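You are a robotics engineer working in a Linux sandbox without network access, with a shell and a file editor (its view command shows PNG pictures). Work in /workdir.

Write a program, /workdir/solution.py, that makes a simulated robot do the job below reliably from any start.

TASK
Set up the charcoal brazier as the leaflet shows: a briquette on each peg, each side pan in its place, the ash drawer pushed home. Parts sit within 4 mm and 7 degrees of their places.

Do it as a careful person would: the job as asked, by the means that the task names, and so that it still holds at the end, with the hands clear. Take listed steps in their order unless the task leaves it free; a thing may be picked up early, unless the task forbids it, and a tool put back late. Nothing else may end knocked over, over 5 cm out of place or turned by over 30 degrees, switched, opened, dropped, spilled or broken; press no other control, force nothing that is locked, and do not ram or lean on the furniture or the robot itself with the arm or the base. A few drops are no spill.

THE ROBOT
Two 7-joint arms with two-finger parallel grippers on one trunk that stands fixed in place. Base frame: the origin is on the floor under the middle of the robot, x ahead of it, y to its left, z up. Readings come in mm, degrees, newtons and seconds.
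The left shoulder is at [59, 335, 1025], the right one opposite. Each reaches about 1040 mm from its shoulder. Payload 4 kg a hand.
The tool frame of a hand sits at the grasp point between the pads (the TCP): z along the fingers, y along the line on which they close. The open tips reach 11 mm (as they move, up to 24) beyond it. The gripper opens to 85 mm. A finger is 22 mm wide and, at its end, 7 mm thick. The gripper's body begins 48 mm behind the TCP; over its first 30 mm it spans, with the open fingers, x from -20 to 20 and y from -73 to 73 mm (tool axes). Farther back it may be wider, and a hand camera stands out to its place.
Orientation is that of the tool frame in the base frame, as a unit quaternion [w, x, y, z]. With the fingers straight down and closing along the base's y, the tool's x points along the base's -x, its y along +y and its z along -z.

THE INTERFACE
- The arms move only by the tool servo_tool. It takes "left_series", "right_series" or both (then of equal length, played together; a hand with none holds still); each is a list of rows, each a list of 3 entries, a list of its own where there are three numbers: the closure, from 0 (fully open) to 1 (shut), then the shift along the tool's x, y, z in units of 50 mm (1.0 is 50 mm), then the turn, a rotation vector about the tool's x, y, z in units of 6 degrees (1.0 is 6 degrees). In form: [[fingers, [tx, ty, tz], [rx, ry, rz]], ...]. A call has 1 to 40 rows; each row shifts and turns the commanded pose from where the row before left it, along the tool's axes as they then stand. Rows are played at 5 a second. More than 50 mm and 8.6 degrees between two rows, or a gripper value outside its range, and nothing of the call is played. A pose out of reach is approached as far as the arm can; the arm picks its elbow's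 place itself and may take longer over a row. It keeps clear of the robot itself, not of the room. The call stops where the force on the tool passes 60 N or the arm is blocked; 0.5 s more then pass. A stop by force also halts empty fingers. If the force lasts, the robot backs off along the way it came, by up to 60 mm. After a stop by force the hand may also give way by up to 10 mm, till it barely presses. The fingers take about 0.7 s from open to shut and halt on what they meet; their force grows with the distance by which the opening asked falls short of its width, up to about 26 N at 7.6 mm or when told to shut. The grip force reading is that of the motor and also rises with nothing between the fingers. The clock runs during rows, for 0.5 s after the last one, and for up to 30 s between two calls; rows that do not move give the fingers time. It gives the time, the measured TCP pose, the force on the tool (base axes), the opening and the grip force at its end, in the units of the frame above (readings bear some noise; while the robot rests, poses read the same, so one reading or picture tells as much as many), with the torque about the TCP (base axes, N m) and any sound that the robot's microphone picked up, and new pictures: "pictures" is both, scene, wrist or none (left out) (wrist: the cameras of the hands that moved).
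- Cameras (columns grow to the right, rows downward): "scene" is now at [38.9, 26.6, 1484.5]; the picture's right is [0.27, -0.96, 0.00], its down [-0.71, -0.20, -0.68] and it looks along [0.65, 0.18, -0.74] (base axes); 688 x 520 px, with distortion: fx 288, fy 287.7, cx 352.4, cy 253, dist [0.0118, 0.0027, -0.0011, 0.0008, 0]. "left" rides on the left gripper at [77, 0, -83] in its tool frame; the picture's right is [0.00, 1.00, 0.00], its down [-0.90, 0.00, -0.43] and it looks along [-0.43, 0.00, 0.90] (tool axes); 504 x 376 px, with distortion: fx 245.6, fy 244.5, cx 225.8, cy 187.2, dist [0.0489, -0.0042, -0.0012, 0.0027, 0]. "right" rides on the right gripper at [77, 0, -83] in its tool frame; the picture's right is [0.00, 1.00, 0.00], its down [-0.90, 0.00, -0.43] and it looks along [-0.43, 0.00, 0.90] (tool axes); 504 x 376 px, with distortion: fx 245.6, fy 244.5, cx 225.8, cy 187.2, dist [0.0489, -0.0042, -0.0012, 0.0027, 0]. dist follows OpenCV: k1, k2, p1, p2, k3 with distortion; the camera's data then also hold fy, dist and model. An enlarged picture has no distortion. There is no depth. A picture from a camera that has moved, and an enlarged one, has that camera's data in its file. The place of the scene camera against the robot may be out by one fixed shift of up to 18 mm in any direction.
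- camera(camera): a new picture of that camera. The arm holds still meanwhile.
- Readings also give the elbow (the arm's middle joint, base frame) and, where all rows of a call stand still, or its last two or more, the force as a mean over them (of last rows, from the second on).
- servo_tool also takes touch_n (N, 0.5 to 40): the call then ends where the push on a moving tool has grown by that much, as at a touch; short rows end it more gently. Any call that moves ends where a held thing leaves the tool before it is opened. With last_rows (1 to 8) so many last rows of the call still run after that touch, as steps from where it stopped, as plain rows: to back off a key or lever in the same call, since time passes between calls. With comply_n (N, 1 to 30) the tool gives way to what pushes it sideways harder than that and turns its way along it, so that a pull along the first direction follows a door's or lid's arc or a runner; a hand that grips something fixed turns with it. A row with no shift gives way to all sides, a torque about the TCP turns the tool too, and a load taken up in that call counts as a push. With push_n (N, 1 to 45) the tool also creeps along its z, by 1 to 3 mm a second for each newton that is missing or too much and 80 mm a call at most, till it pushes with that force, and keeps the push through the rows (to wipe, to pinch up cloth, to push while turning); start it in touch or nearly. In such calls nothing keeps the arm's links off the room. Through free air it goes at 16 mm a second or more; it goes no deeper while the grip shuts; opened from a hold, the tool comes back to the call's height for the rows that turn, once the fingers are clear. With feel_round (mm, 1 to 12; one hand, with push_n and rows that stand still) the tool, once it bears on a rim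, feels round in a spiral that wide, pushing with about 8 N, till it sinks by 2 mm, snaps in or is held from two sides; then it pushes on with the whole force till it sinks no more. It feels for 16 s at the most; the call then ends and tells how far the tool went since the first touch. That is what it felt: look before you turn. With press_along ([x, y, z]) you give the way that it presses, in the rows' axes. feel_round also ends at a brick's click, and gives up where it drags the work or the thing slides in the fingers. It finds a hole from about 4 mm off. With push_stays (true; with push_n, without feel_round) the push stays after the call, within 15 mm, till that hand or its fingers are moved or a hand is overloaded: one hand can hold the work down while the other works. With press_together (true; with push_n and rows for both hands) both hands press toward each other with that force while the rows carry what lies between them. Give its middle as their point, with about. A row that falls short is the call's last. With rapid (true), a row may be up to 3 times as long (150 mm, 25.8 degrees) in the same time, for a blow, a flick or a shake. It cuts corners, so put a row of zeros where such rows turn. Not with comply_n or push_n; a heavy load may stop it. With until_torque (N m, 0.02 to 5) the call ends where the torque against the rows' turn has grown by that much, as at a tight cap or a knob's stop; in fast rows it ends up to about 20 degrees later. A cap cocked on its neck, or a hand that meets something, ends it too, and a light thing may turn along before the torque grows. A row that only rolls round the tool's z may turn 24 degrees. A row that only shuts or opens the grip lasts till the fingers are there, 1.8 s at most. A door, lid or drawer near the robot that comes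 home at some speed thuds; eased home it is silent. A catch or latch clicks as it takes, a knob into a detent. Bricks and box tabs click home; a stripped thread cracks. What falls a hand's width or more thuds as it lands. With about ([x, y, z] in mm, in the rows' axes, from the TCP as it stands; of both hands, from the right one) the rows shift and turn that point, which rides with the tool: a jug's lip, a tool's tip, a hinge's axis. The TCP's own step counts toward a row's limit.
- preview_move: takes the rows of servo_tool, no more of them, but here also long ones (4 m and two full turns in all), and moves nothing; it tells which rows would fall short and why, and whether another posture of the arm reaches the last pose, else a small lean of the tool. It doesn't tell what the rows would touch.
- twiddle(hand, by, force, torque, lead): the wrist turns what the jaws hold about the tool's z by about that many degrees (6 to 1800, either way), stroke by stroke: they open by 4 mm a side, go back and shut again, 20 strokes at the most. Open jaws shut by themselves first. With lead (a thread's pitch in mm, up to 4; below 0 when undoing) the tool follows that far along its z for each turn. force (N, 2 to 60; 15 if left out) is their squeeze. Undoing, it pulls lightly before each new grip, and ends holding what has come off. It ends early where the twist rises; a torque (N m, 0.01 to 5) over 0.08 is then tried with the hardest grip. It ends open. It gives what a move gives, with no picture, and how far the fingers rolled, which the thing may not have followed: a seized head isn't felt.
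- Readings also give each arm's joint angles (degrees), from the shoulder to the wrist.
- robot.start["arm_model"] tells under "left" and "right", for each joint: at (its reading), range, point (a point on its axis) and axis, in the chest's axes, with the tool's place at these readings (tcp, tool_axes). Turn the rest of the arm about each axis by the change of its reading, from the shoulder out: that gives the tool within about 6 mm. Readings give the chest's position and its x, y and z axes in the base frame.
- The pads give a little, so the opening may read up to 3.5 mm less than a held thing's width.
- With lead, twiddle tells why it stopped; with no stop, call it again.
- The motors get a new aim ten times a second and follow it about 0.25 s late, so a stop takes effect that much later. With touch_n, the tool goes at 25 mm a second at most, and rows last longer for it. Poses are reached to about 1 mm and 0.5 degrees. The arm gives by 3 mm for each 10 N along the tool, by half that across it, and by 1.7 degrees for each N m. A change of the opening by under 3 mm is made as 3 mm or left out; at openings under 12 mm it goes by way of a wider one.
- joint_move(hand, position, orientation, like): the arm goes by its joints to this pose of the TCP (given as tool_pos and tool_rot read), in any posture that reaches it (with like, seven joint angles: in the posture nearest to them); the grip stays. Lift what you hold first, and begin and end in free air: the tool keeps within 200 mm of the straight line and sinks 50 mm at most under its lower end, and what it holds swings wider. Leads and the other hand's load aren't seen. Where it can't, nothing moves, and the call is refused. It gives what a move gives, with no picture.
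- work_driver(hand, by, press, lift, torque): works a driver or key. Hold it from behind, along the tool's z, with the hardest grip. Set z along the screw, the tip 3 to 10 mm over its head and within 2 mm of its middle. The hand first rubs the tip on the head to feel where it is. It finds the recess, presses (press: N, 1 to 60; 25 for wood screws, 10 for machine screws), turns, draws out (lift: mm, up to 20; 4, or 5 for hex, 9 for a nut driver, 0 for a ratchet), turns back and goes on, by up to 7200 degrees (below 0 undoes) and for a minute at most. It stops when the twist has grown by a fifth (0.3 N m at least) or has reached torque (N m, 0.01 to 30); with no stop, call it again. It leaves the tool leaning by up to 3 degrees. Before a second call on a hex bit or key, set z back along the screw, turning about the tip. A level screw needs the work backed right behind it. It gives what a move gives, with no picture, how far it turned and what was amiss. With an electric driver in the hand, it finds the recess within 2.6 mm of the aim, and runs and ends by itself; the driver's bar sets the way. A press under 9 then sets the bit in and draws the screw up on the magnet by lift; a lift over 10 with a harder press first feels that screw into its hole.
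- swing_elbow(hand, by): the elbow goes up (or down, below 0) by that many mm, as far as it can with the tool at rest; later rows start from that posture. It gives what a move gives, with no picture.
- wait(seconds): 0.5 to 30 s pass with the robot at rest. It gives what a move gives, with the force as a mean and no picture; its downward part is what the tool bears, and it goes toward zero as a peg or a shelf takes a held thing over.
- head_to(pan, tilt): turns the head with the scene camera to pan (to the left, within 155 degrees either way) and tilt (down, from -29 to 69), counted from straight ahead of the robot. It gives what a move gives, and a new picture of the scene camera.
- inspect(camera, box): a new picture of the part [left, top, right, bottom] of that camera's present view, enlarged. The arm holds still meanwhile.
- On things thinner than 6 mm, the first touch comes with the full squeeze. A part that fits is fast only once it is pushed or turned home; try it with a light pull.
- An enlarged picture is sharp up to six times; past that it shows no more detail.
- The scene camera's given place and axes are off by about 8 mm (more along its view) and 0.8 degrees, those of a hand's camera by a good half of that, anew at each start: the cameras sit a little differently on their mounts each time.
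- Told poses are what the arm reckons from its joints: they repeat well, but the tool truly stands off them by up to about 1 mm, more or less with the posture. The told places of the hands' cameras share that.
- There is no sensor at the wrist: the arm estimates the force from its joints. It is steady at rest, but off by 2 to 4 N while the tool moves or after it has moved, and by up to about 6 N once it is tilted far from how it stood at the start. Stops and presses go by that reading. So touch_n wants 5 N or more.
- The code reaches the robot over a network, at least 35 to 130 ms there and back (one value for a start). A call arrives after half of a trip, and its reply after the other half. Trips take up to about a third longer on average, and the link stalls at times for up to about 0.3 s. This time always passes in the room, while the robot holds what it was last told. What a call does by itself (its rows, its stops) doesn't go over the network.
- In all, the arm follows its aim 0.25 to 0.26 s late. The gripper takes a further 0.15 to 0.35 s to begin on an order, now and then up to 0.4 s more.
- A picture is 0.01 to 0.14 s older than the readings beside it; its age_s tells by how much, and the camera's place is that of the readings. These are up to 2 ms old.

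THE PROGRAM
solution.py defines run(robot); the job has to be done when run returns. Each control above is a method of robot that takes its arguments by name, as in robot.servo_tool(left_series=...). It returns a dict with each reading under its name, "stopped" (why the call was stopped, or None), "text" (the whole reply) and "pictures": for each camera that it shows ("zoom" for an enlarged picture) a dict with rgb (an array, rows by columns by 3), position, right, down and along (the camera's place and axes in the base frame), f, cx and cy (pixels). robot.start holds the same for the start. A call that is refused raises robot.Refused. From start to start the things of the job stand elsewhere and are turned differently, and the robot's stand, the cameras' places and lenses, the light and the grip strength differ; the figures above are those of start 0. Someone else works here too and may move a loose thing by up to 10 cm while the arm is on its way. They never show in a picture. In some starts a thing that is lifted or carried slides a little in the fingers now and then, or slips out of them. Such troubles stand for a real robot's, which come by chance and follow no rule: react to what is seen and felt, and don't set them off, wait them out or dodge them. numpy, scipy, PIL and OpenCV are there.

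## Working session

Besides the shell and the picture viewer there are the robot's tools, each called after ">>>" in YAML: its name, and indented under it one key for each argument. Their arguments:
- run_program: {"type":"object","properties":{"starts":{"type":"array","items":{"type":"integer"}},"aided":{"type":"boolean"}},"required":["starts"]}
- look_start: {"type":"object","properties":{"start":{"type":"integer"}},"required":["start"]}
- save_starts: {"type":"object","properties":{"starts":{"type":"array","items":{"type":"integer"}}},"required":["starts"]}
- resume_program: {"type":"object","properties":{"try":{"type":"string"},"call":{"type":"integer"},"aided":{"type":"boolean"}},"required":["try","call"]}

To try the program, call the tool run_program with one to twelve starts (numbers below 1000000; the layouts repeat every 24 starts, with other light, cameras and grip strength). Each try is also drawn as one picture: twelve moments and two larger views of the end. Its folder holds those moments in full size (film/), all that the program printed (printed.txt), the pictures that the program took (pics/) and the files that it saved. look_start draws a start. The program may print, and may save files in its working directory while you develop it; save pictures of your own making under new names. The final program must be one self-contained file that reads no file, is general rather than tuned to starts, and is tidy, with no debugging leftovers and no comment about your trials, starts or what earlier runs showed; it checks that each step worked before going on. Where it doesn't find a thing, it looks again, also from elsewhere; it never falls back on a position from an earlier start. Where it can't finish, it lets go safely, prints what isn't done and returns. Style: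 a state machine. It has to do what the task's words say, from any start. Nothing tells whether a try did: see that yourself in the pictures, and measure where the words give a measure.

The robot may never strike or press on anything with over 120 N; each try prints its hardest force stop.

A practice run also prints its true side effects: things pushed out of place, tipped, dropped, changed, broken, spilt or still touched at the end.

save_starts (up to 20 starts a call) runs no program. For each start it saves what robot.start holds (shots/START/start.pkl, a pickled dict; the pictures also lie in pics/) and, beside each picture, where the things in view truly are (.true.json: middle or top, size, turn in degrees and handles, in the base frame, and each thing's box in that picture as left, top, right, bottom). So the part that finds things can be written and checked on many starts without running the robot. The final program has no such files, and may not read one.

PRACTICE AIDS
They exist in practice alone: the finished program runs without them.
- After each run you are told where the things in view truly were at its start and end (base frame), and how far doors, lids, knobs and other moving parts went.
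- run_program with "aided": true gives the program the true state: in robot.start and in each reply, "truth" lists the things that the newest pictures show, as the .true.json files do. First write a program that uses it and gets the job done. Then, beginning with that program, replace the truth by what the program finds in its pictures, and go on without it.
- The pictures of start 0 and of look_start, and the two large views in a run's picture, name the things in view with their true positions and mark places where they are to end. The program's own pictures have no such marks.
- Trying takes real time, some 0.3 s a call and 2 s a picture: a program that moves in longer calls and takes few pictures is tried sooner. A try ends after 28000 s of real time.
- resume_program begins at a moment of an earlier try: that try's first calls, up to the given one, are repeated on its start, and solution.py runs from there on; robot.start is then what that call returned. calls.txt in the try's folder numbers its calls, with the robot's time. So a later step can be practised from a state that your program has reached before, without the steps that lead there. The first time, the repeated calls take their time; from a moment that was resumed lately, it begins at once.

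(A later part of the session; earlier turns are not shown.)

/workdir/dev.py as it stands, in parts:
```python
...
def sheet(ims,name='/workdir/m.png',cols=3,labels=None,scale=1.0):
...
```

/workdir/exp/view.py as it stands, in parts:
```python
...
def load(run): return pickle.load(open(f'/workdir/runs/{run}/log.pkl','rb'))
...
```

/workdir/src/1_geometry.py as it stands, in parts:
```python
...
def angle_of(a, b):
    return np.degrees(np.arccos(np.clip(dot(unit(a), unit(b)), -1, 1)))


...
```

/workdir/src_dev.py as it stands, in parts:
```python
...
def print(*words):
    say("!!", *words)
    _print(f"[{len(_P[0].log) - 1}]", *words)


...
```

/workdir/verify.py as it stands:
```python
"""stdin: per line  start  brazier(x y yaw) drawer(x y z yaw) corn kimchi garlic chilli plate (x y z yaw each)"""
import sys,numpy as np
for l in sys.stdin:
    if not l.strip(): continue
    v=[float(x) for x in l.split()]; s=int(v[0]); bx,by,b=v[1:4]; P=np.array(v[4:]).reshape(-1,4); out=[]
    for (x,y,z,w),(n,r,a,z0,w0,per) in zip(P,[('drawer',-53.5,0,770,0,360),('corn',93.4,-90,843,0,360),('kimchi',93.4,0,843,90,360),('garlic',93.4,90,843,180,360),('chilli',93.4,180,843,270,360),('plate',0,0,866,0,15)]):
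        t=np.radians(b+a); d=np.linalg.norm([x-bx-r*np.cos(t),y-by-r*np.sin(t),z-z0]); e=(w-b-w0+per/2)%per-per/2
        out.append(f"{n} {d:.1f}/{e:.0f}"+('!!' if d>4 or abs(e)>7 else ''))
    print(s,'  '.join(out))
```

```bash
cd /workdir && cmp solution.py final_v1.py && python3 verify.py <<'E'
414 718 160 -90 719 214 770 -90 625 160 843 -91 719 66 843 1 811 160 843 91 719 254 843 179 720 158 866 0
416 677 164 -86 674 217 770 -86 584 159 843 -87 685 70 843 3 771 171 843 95 672 257 843 -177 677 163 866 34
417 371 736 -44 332 773 770 -44 307 667 843 -43 440 672 843 47 435 804 843 136 304 801 843 -133 371 736 866 -104
419 715 160 -95 720 213 770 -95 621 168 843 -96 708 67 843 -5 808 153 843 85 724 253 843 175 716 160 866 116
420 663 -439 -135 700 -400 770 -135 596 -373 843 -136 597 -506 843 -45 729 -505 843 45 729 -371 843 136 663 -438 866 150
421 414 703 -45 377 742 770 -45 348 637 843 -45 481 636 843 45 481 769 843 133 348 771 843 -136 414 704 866 165
E
python3 - <<'E'
import numpy as np
c=np.array([663,-439.]);b=-135
for x,y,w in [(625,-429,-45),(636,-468,-45),(704,-450,-165),(653,-399,-165),(694,-408,76),(675,-477,-164)]:
    d=np.array([x,y])-c; print(round(np.hypot(*d),1), round((np.degrees(np.arctan2(d[1],d[0]))-b)%360,1), (w-b)%60)
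E
python3 pegs.py 031_start414:718:160 031_start416:677:164 031_start417:371:736 031_start419:715:160 031_start420:663:-439 031_start421:414:703
```

```text
414 drawer 1.1/0  corn 0.4/-1  kimchi 1.2/1  garlic 0.4/1  chilli 1.2/-1  plate 2.8/0
416 drawer 0.8/0  corn 1.5/-1  kimchi 1.7/-1  garlic 1.0/1  chilli 1.5/-1  plate 1.0/0
417 drawer 0.5/0  corn 2.0/1  kimchi 2.0/1  garlic 1.2/0  chilli 0.2/1  plate 0.0/0
419 drawer 0.4/0  corn 1.0/-1  kimchi 1.1/0  garlic 1.1/0  chilli 0.9/0  plate 1.0/1
420 drawer 1.4/0  corn 1.0/-1  kimchi 1.0/0  garlic 0.1/0  chilli 2.0/1  plate 1.0/0
421 drawer 1.4/0  corn 0.1/0  kimchi 1.4/0  garlic 1.0/-2  chilli 2.0/-1  plate 1.0/0
39.3 300.3 30
39.6 2.0 30
42.4 120.0 30
41.2 239.0 30
43.8 180.0 31
39.8 62.5 31
```

View /workdir/m.png

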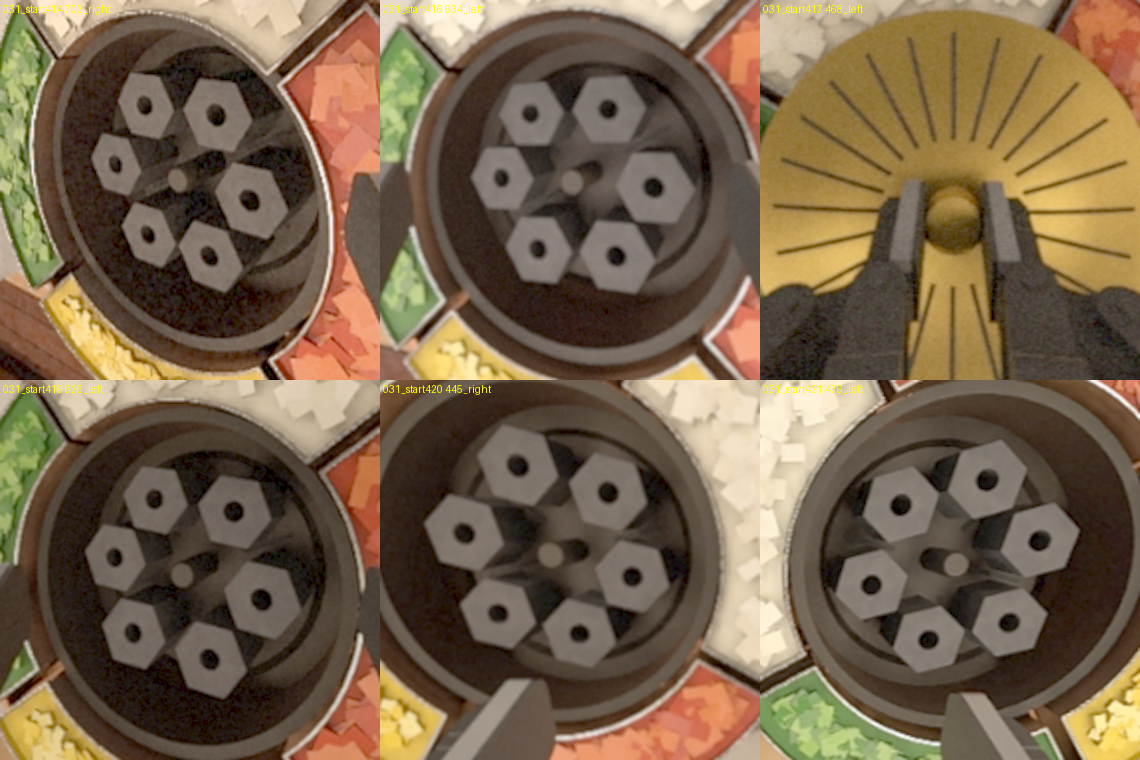

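```bash
cd /workdir
python3 - <<'E'
from dev import *
c=np.array([371,736,835.]); L=[]
for f in sorted(glob.glob('runs/031_start417/pics/*.json'),key=lambda f:int(os.path.basename(f).split('_')[0])):
    if 'true' in f or 'scene' in f: continue
    n=int(os.path.basename(f).split('_')[0])
    if not 380<n<468: continue
    j=json.load(open(f)); d=c-j['position']; R=np.array([j['right'],j['down'],j['along']]); p=R@d
    if p[2]<50 or norm(d)>420 or angle_of(d,-Z)>42: continue
    u,v=p[:2]/p[2]*j['f']+[j['cx'],j['cy']]; r=j['f']*75/p[2]
    if not(r<u<504-r and r*.8<v<300-r*.6): continue
    im=cv2.imread(f[:-5]+'.png')[...,::-1].copy(); k=1.3
    L.append((cv2.resize(cv2.getRectSubPix(im,(int(2*k*r),int(2*k*r)),(float(u),float(v))),(380,380),interpolation=cv2.INTER_CUBIC),os.path.basename(f)[:-5]))
L=L[-6:]
sheet([(255*(i/255.)**.5).astype('uint8') for i,_ in L],cols=3,labels=[n for _,n in L])
E
```

```text
(no output)
```

View /workdir/m.png

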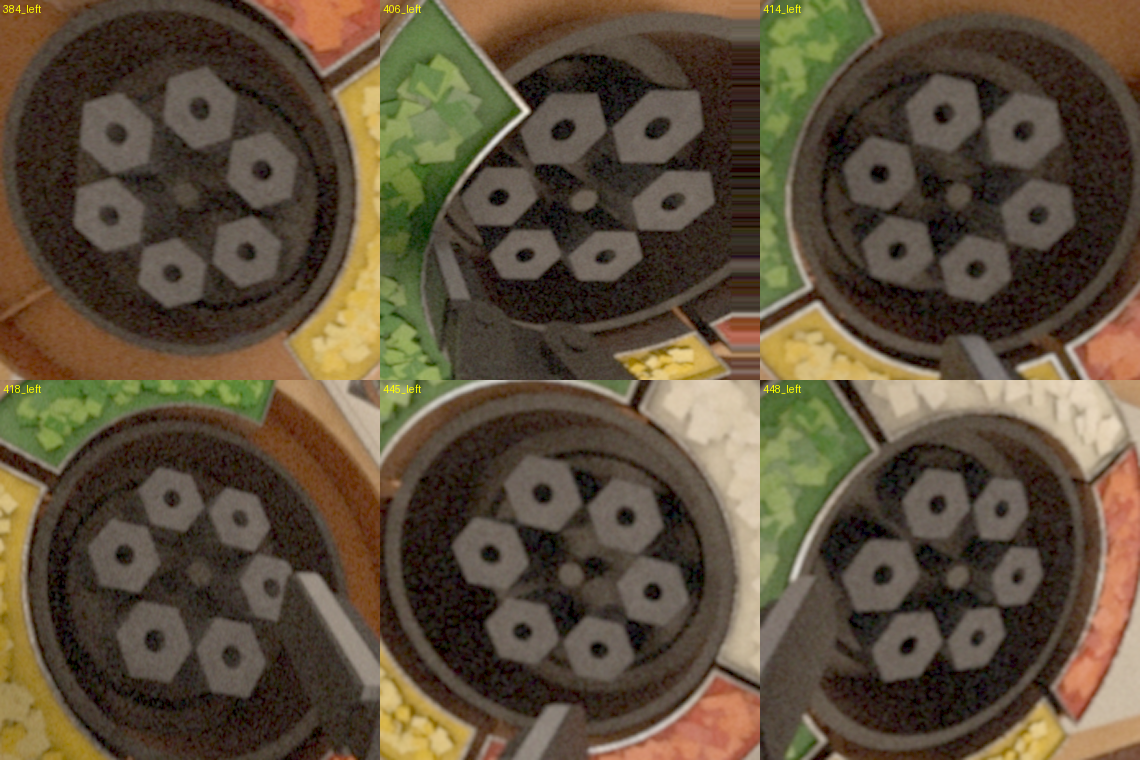

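>>> run_program:
  starts: [422,423,425,426,428,430]

```text
start 422: the program ran to its end; ended at 1284 s after 632 calls; force stops 0; side effects: none; picture: runs/032_start422/film.png
truly, at the start (base frame, mm): charcoal brazier middle [408.0, 621.0, 794.0], turned -44.0 degrees; ash drawer middle [61.0, 799.0, 765.0], turned -42.0 degrees; fire grate middle [233.0, 814.0, 770.0], turned -42.0 degrees; charcoal briquette middle [568.0, 178.0, 764.0], turned -99.0 degrees; charcoal briquette middle [645.0, 214.0, 766.0], turned -124.0 degrees; charcoal briquette middle [654.0, 300.0, 766.0], turned -25.0 degrees; charcoal briquette middle [725.0, 304.0, 766.0], turned -14.0 degrees; charcoal briquette middle [792.0, 373.0, 766.0], turned 129.0 degrees; charcoal briquette middle [891.0, 442.0, 758.0], turned 127.0 degrees; corn side pan middle [610.0, 436.0, 766.0], turned -47.0 degrees; kimchi side pan middle [496.0, 330.0, 766.0], turned -47.0 degrees; garlic side pan middle [788.0, 543.0, 762.0], turned -129.0 degrees; chilli side pan middle [553.0, 383.0, 766.0], turned -47.0 degrees; domed grill plate middle [109.0, 985.0, 772.0], turned -17.0 degrees; pan board middle [624.0, 374.0, 744.0], turned -47.0 degrees
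truly, at the end (base frame, mm): charcoal brazier middle [408.0, 621.0, 794.0], turned -44.0 degrees; ash drawer middle [370.0, 659.0, 770.0], turned -44.0 degrees; corn side pan middle [343.0, 553.0, 843.0], turned -43.0 degrees; kimchi side pan middle [477.0, 557.0, 843.0], turned 47.0 degrees; garlic side pan middle [474.0, 689.0, 843.0], turned 137.0 degrees; chilli side pan middle [342.0, 685.0, 843.0], turned -133.0 degrees; domed grill plate middle [407.0, 622.0, 866.0], turned -59.0 degrees; grate board middle [164.0, 861.0, 744.0], turned -42.0 degrees
fire grate: it has moved
fire grate: not where it was
garlic pan: it slipped out of the fingers
garlic pan: not where it was
The brazier is set up.

start 423: the program ran to its end; ended at 1276 s after 578 calls; force stops 0; side effects: none; picture: runs/032_start423/film.png
truly, at the start (base frame, mm): charcoal brazier middle [704.0, 168.0, 794.0], turned -92.0 degrees; ash drawer middle [617.0, 550.0, 765.0], turned -99.0 degrees; fire grate middle [724.0, 413.0, 770.0], turned -99.0 degrees; charcoal briquette middle [574.0, -247.0, 766.0], turned -86.0 degrees; charcoal briquette middle [659.0, -256.0, 766.0], turned -165.0 degrees; charcoal briquette middle [538.0, -306.0, 764.0], turned 136.0 degrees; charcoal briquette middle [737.0, -297.0, 766.0], turned -153.0 degrees; charcoal briquette middle [751.0, -222.0, 766.0], turned -74.0 degrees; charcoal briquette middle [824.0, -251.0, 766.0], turned -86.0 degrees; corn side pan middle [734.0, -105.0, 766.0], turned -86.0 degrees; kimchi side pan middle [579.0, -116.0, 766.0], turned -86.0 degrees; garlic side pan middle [877.0, -90.0, 764.0], turned 82.0 degrees; chilli side pan middle [657.0, -111.0, 766.0], turned -86.0 degrees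; domed grill plate middle [817.0, 546.0, 772.0], turned -99.0 degrees
truly, at the end (base frame, mm): charcoal brazier middle [704.0, 168.0, 794.0], turned -92.0 degrees; ash drawer middle [707.0, 221.0, 770.0], turned -92.0 degrees; corn side pan middle [611.0, 172.0, 843.0], turned -92.0 degrees; kimchi side pan middle [702.0, 73.0, 843.0], turned -1.0 degrees; garlic side pan middle [797.0, 163.0, 843.0], turned 88.0 degrees; chilli side pan middle [709.0, 261.0, 843.0], turned 178.0 degrees; domed grill plate middle [704.0, 168.0, 866.0], turned -167.0 degrees
grill plate: it caught on the way in
The brazier is set up.

start 425: the program ran to its end; ended at 1213 s after 606 calls; force stops 0; side effects: none; picture: runs/032_start425/film.png
truly, at the start (base frame, mm): charcoal brazier middle [654.0, -422.0, 794.0], turned -137.0 degrees; ash drawer middle [871.0, -67.0, 765.0], turned -143.0 degrees; fire grate middle [853.0, -239.0, 770.0], turned -143.0 degrees; charcoal briquette middle [281.0, -607.0, 766.0], turned -134.0 degrees; charcoal briquette middle [311.0, -688.0, 766.0], turned -106.0 degrees; charcoal briquette middle [227.0, -648.0, 766.0], turned 20.0 degrees; charcoal briquette middle [368.0, -755.0, 766.0], turned -101.0 degrees; charcoal briquette middle [408.0, -818.0, 766.0], turned 57.0 degrees; charcoal briquette middle [695.0, -714.0, 758.0], turned -46.0 degrees; corn side pan middle [494.0, -632.0, 766.0], turned -134.0 degrees; kimchi side pan middle [382.0, -524.0, 766.0], turned -134.0 degrees; garlic side pan middle [550.0, -687.0, 766.0], turned -134.0 degrees; chilli side pan middle [438.0, -578.0, 766.0], turned -134.0 degrees; domed grill plate middle [1012.0, -208.0, 772.0], turned -143.0 degrees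; pan board middle [433.0, -650.0, 744.0], turned -134.0 degrees
truly, at the end (base frame, mm): charcoal brazier middle [654.0, -422.0, 794.0], turned -137.0 degrees; ash drawer middle [693.0, -386.0, 770.0], turned -137.0 degrees; fire grate middle [654.0, -422.0, 818.0], turned 163.0 degrees; charcoal briquette middle [693.0, -435.0, 822.0], turned -47.0 degrees; corn side pan middle [590.0, -352.0, 843.0], turned -138.0 degrees; kimchi side pan middle [586.0, -487.0, 843.0], turned -47.0 degrees; garlic side pan middle [718.0, -491.0, 843.0], turned 43.0 degrees; chilli side pan middle [723.0, -358.0, 843.0], turned 133.0 degrees; domed grill plate middle [655.0, -421.0, 866.0], turned 133.0 degrees
briquette 5: it slipped out of the fingers
ash drawer: it caught on the way in
ash drawer: it caught on the way in
The brazier is set up.

start 426: the program ran to its end; ended at 1031 s after 502 calls; force stops 0; side effects: none; picture: runs/032_start426/film.png
truly, at the start (base frame, mm): charcoal brazier middle [405.0, 618.0, 794.0], turned -46.0 degrees; ash drawer middle [-10.0, 829.0, 765.0], turned 138.0 degrees; fire grate middle [231.0, 774.0, 770.0], turned -49.0 degrees; charcoal briquette middle [629.0, 250.0, 766.0], turned -40.0 degrees; charcoal briquette middle [676.0, 280.0, 766.0], turned 47.0 degrees; charcoal briquette middle [636.0, 326.0, 766.0], turned -23.0 degrees; charcoal briquette middle [707.0, 333.0, 766.0], turned -12.0 degrees; charcoal briquette middle [852.0, 402.0, 758.0], turned 127.0 degrees; charcoal briquette middle [818.0, 558.0, 758.0], turned -120.0 degrees; corn side pan middle [587.0, 460.0, 766.0], turned -45.0 degrees; kimchi side pan middle [363.0, 384.0, 763.0], turned 132.0 degrees; garlic side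 pan middle [642.0, 515.0, 766.0], turned -45.0 degrees; chilli side pan middle [532.0, 405.0, 766.0], turned -45.0 degrees; domed grill plate middle [119.0, 978.0, 772.0], turned 124.0 degrees; pan board middle [603.0, 398.0, 744.0], turned -45.0 degrees
truly, at the end (base frame, mm): charcoal brazier middle [405.0, 618.0, 794.0], turned -46.0 degrees; ash drawer middle [368.0, 657.0, 770.0], turned -46.0 degrees; corn side pan middle [336.0, 552.0, 843.0], turned -46.0 degrees; kimchi side pan middle [469.0, 550.0, 843.0], turned 43.0 degrees; garlic side pan middle [474.0, 682.0, 843.0], turned 133.0 degrees; chilli side pan middle [340.0, 687.0, 843.0], turned -137.0 degrees; domed grill plate middle [406.0, 618.0, 866.0], turned 74.0 degrees; grate board middle [167.0, 828.0, 744.0], turned -49.0 degrees
ash drawer: it slipped out of the fingers
The brazier is set up.

start 428: the program ran to its end; ended at 1060 s after 509 calls; force stops 0; side effects: none; picture: runs/032_start428/film.png
truly, at the start (base frame, mm): charcoal brazier middle [664.0, -442.0, 794.0], turned -134.0 degrees; ash drawer middle [838.0, -65.0, 765.0], turned -138.0 degrees; fire grate middle [834.0, -239.0, 770.0], turned -138.0 degrees; charcoal briquette middle [283.0, -594.0, 766.0], turned -135.0 degrees; charcoal briquette middle [332.0, -692.0, 766.0], turned -133.0 degrees; charcoal briquette middle [204.0, -633.0, 762.0], turned 44.0 degrees; charcoal briquette middle [368.0, -742.0, 766.0], turned -102.0 degrees; charcoal briquette middle [522.0, -920.0, 758.0], turned -3.0 degrees; charcoal briquette middle [417.0, -854.0, 758.0], turned 64.0 degrees; corn side pan middle [495.0, -622.0, 766.0], turned -135.0 degrees; kimchi side pan middle [385.0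, -512.0, 766.0], turned -135.0 degrees; garlic side pan middle [550.0, -678.0, 766.0], turned -135.0 degrees; chilli side pan middle [440.0, -567.0, 766.0], turned -135.0 degrees; domed grill plate middle [989.0, -137.0, 772.0], turned -134.0 degrees; pan board middle [433.0, -639.0, 744.0], turned -135.0 degrees
truly, at the end (base frame, mm): charcoal brazier middle [664.0, -442.0, 794.0], turned -134.0 degrees; ash drawer middle [701.0, -403.0, 770.0], turned -134.0 degrees; charcoal briquette middle [705.0, -451.0, 822.0], turned 16.0 degrees; charcoal briquette middle [693.0, -413.0, 822.0], turned 136.0 degrees; charcoal briquette middle [637.0, -472.0, 822.0], turned 77.0 degrees; charcoal briquette middle [676.0, -482.0, 822.0], turned 76.0 degrees; charcoal briquette middle [625.0, -433.0, 822.0], turned 16.0 degrees; charcoal briquette middle [654.0, -403.0, 822.0], turned 16.0 degrees; corn side pan middle [596.0, -378.0, 843.0], turned -133.0 degrees; kimchi side pan middle [599.0, -510.0, 843.0], turned -43.0 degrees; garlic side pan middle [731.0, -508.0, 843.0], turned 45.0 degrees; chilli side pan middle [728.0, -374.0, 843.0], turned 137.0 degrees; domed grill plate middle [665.0, -441.0, 866.0], turned 121.0 degrees
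briquette 6: not where it was
ash drawer: it caught on the way in
ash drawer: it caught on the way in
ash drawer: it caught on the way in
ash drawer: it caught on the way in
ash drawer: it caught on the way in
The brazier is set up.

start 430: the program ran to its end; ended at 1012 s after 502 calls; force stops 0; side effects: none; picture: runs/032_start430/film.png
truly, at the start (base frame, mm): charcoal brazier middle [422.0, 650.0, 794.0], turned -48.0 degrees; ash drawer middle [91.0, 858.0, 765.0], turned -47.0 degrees; fire grate middle [264.0, 858.0, 770.0], turned -47.0 degrees; charcoal briquette middle [643.0, 298.0, 766.0], turned 88.0 degrees; charcoal briquette middle [732.0, 303.0, 763.0], turned -129.0 degrees; charcoal briquette middle [672.0, 361.0, 766.0], turned -23.0 degrees; charcoal briquette middle [609.0, 245.0, 766.0], turned 81.0 degrees; charcoal briquette middle [731.0, 401.0, 766.0], turned -176.0 degrees; charcoal briquette middle [909.0, 478.0, 758.0], turned -127.0 degrees; corn side pan middle [622.0, 495.0, 766.0], turned -45.0 degrees; kimchi side pan middle [512.0, 385.0, 766.0], turned -45.0 degrees; garlic side pan middle [733.0, 601.0, 764.0], turned -25.0 degrees; chilli side pan middle [567.0, 440.0, 766.0], turned -45.0 degrees; domed grill plate middle [224.0, 1081.0, 772.0], turned 129.0 degrees; pan board middle [638.0, 434.0, 744.0], turned -45.0 degrees; charcoal brazier leaflet middle [710.0, 910.0, 873.0], turned -39.0 degrees
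truly, at the end (base frame, mm): charcoal brazier middle [422.0, 650.0, 794.0], turned -48.0 degrees; ash drawer middle [387.0, 690.0, 770.0], turned -48.0 degrees; corn side pan middle [352.0, 586.0, 843.0], turned -47.0 degrees; kimchi side pan middle [486.0, 580.0, 843.0], turned 42.0 degrees; garlic side pan middle [492.0, 712.0, 843.0], turned 133.0 degrees; chilli side pan middle [360.0, 719.0, 843.0], turned -139.0 degrees; domed grill plate middle [422.0, 650.0, 866.0], turned 87.0 degrees; grate board middle [199.0, 911.0, 744.0], turned -47.0 degrees
The brazier is set up.
```

```bash
cd /workdir && cmp solution.py final_v1.py && python3 verify.py <<'E'
422 408 621 -44 370 659 770 -44 343 553 843 -43 477 557 843 47 474 689 843 137 342 685 843 -133 407 622 866 -59
423 704 168 -92 707 221 770 -92 611 172 843 -92 702 73 843 -1 797 163 843 88 709 261 843 178 704 168 866 -167
425 654 -422 -137 693 -386 770 -137 590 -352 843 -138 586 -487 843 -47 718 -491 843 43 723 -358 843 133 655 -421 866 133
426 405 618 -46 368 657 770 -46 336 552 843 -46 469 550 843 43 474 682 843 133 340 687 843 -137 406 618 866 74
428 664 -442 -134 701 -403 770 -134 596 -378 843 -133 599 -510 843 -43 731 -508 843 45 728 -374 843 137 665 -441 866 121
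430 422 650 -48 387 690 770 -48 352 586 843 -47 486 580 843 42 492 712 843 133 360 719 843 -139 422 650 866 87
E
python3 - <<'E'
import numpy as np
for s,c,b,L in [(420,(663,-439),-135,[(625,-429,-45),(636,-468,-45),(704,-450,-165),(653,-399,-165),(694,-408,76),(675,-477,-164)]),
                (428,(664,-442),-134,[(705,-451,16),(693,-413,136),(637,-472,77),(676,-482,76),(625,-433,16),(654,-403,16)]),
                (425,(654,-422),-137,[(693,-435,-47)])]:
    P=np.array(c)+41*np.array([[np.cos(t),np.sin(t)] for t in np.radians(b+60*np.arange(6))])
    print(s,[(round(float(np.linalg.norm(P-[x,y],axis=1).min()),1),(w-b)%60-30) for x,y,w in L])
E
grep -c "slipped out" runs/029_*/printed.txt runs/030_*/printed.txt runs/031_*/printed.txt runs/032_*/printed.txt
echo; grep -c "caught" runs/029_*/printed.txt runs/030_*/printed.txt runs/031_*/printed.txt runs/032_*/printed.txt
echo; cat runs/029_*/printed.txt runs/030_*/printed.txt runs/031_*/printed.txt runs/032_*/printed.txt | sed 's/briquette [0-9]/briquette/' | sort | uniq -c | sort -rn
python3 pegs.py 032_start422:408:621 032_start423:704:168 032_start425:654:-422 032_start426:405:618 032_start428:664:-442 032_start430:422:650
```

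```text
422 drawer 1.0/0  corn 0.8/1  kimchi 2.0/1  garlic 1.4/1  chilli 1.5/1  plate 1.4/0
423 drawer 1.2/0  corn 0.8/0  kimchi 2.1/1  garlic 1.8/0  chilli 1.8/0  plate 0.0/0
425 drawer 0.5/0  corn 1.7/-1  kimchi 1.3/0  garlic 0.8/0  chilli 0.8/0  plate 1.4/0
426 drawer 0.5/0  corn 2.1/0  kimchi 1.2/-1  garlic 2.0/-1  chilli 1.8/-1  plate 1.0/0
428 drawer 0.5/0  corn 1.2/1  kimchi 0.8/1  garlic 1.1/-1  chilli 1.2/1  plate 1.4/0
430 drawer 0.8/0  corn 1.6/1  kimchi 1.6/0  garlic 0.8/1  chilli 0.6/-1  plate 0.0/0
420 [(1.7, 0), (2.0, 0), (1.5, 0), (0.7, 0), (2.8, 1), (2.1, 1)]
428 [(1.5, 0), (0.7, 0), (1.6, 1), (0.9, 0), (1.2, 0), (1.4, 0)]
425 [(1.0, 0)]
runs/029_start208/printed.txt:0
runs/029_start211/printed.txt:0
runs/029_start215/printed.txt:2
runs/029_start216/printed.txt:0
runs/029_start219/printed.txt:0
runs/029_start221/printed.txt:0
runs/030_start313/printed.txt:1
runs/030_start314/printed.txt:0
runs/030_start316/printed.txt:0
runs/030_start319/printed.txt:2
runs/030_start322/printed.txt:0
runs/030_start333/printed.txt:1
runs/031_start414/printed.txt:3
runs/031_start416/printed.txt:6
runs/031_start417/printed.txt:0
runs/031_start419/printed.txt:1
runs/031_start420/printed.txt:0
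runs/031_start421/printed.txt:1
runs/032_start422/printed.txt:1
runs/032_start423/printed.txt:0
runs/032_start425/printed.txt:1
runs/032_start426/printed.txt:1
runs/032_start428/printed.txt:0
runs/032_start430/printed.txt:0

runs/029_start208/printed.txt:2
runs/029_start211/printed.txt:1
runs/029_start215/printed.txt:0
runs/029_start216/printed.txt:1
runs/029_start219/printed.txt:6
runs/029_start221/printed.txt:2
runs/030_start313/printed.txt:0
runs/030_start314/printed.txt:2
runs/030_start316/printed.txt:2
runs/030_start319/printed.txt:0
runs/030_start322/printed.txt:3
runs/030_start333/printed.txt:1
runs/031_start414/printed.txt:0
runs/031_start416/printed.txt:0
runs/031_start417/printed.txt:2
runs/031_start419/printed.txt:4
runs/031_start420/printed.txt:2
runs/031_start421/printed.txt:3
runs/032_start422/printed.txt:0
runs/032_start423/printed.txt:1
runs/032_start425/printed.txt:2
runs/032_start426/printed.txt:0
runs/032_start428/printed.txt:5
runs/032_start430/printed.txt:0

     27 ash drawer: it caught on the way in
     24 The brazier is set up.
      9 briquette: it slipped out of the fingers
      5 garlic pan: it caught on the way in
      4 briquette: not where it was
      3 chilli pan: it caught on the way in
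      3 briquette: it caught on the way in
      3 ash drawer: it slipped out of the fingers
      2 garlic pan: not where it was
      2 garlic pan: it slipped out of the fingers
      2 fire grate: it slipped out of the fingers
      2 corn pan: it slipped out of the fingers
      2 briquette: the brazier has been measured anew
      1 kimchi pan: it slipped out of the fingers
      1 grill plate: it slipped out of the fingers
      1 grill plate: it caught on the way in
      1 garlic pan: the arm does not get to it
      1 fire grate: not where it was
      1 fire grate: it has moved
      1 briquette: it has moved
```

View /workdir/m.png

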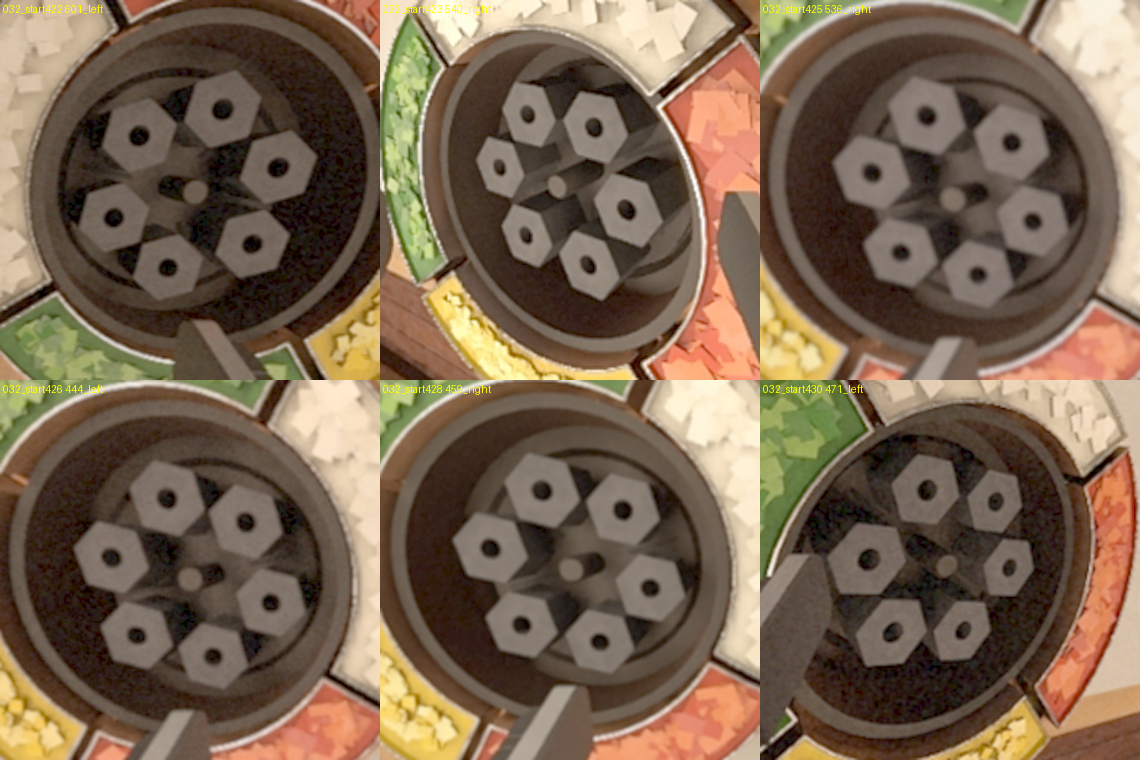

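View /workdir/runs/032_start428/film.png

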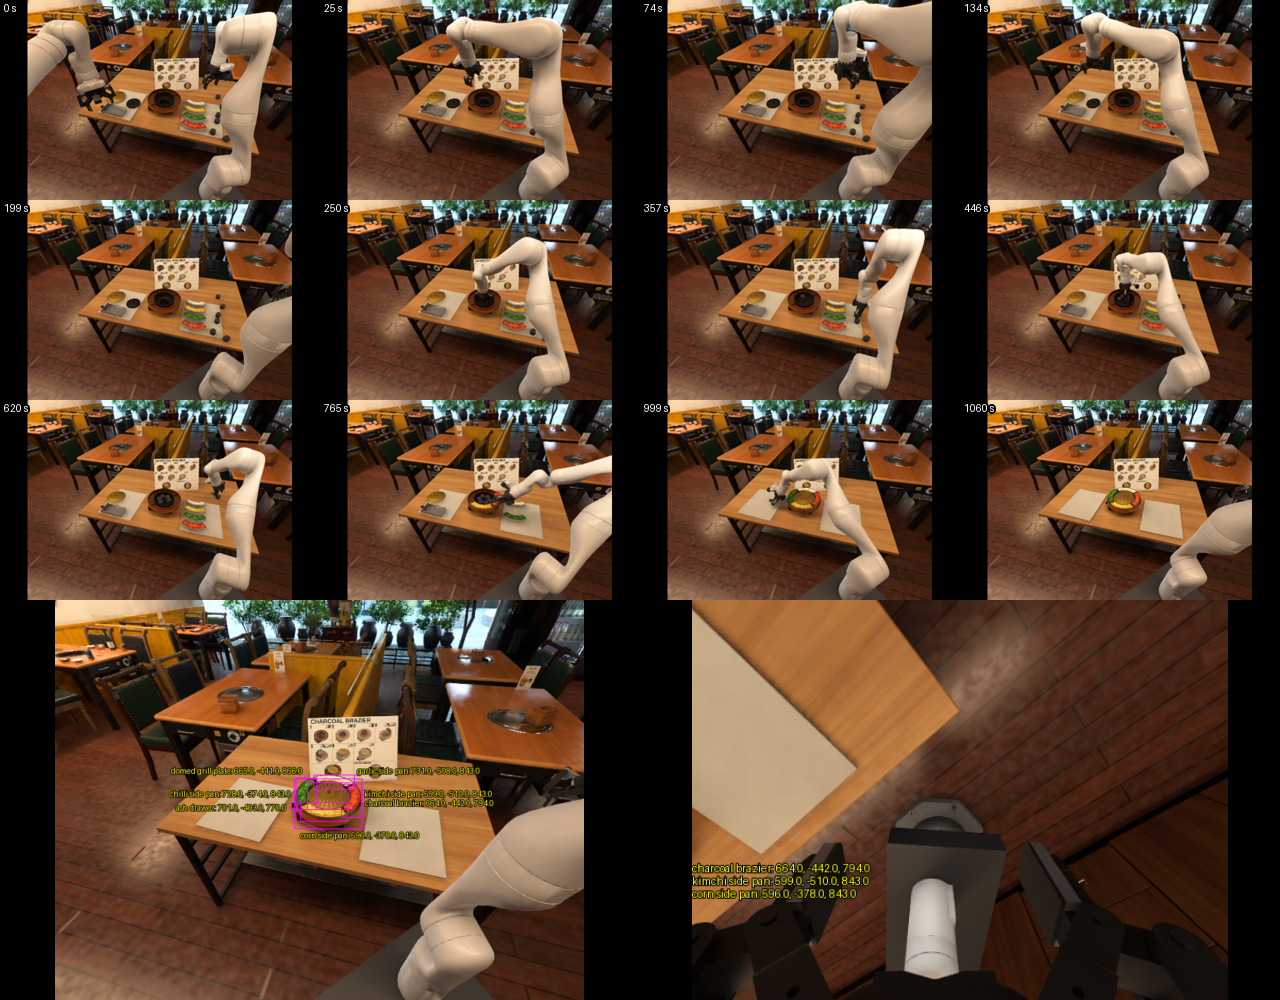

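```bash
cd /workdir; cmp solution.py final_v1.py && python3 -m py_compile solution.py && wc -l solution.py && grep -nE "^(import|from) " solution.py; echo ---; grep -nE "truth|open\(|pickle|imwrite|imread|np\.load|np\.save|say\(|TODO|debug|trial|start [0-9]|run [0-9]" solution.py; echo ---; grep -n "print(" solution.py; sed -n 1,25p solution.py
```

```text
1942 solution.py
10:from collections import namedtuple
11:from functools import lru_cache
12:from itertools import product
14:import cv2
15:import numpy as np
16:from numpy.linalg import inv, norm
17:from scipy.spatial.transform import Rotation
---
---
1573:                print(f"{thing.name}: it needs another look")
1612:        print(f"{self.part.name}: {reason}")
1748:            print(f"{part.name}: not found")
1849:        print(f"{self.part.name}: {reason}")
1903:            print(f"{part.name}: it caught on the way in")
1938:        print("Not done: " + ", ".join(undone) if undone else "The brazier is set up.")
"""Set up the charcoal brazier as its leaflet shows.

The leaflet's order is: fire grate, six briquettes, kimchi and corn pans, chilli and garlic pans,
grill plate, ash drawer. Each part is found with the hand cameras by fitting its shape to the
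pictures, carried to its seat (by way of the table where one grip cannot do it) and checked there.

Lengths are in mm and angles in degrees. A pose is a 4 x 4 matrix, in the base frame unless said
otherwise; most helpers also take stacks of poses.
"""
from collections import namedtuple
from functools import lru_cache
from itertools import product

import cv2
import numpy as np
from numpy.linalg import inv, norm
from scipy.spatial.transform import Rotation


# ------------------------------------------------------------------------------------------ poses

def unit(v):
    return v / np.maximum(norm(v, axis=-1, keepdims=True), 1e-9)
```

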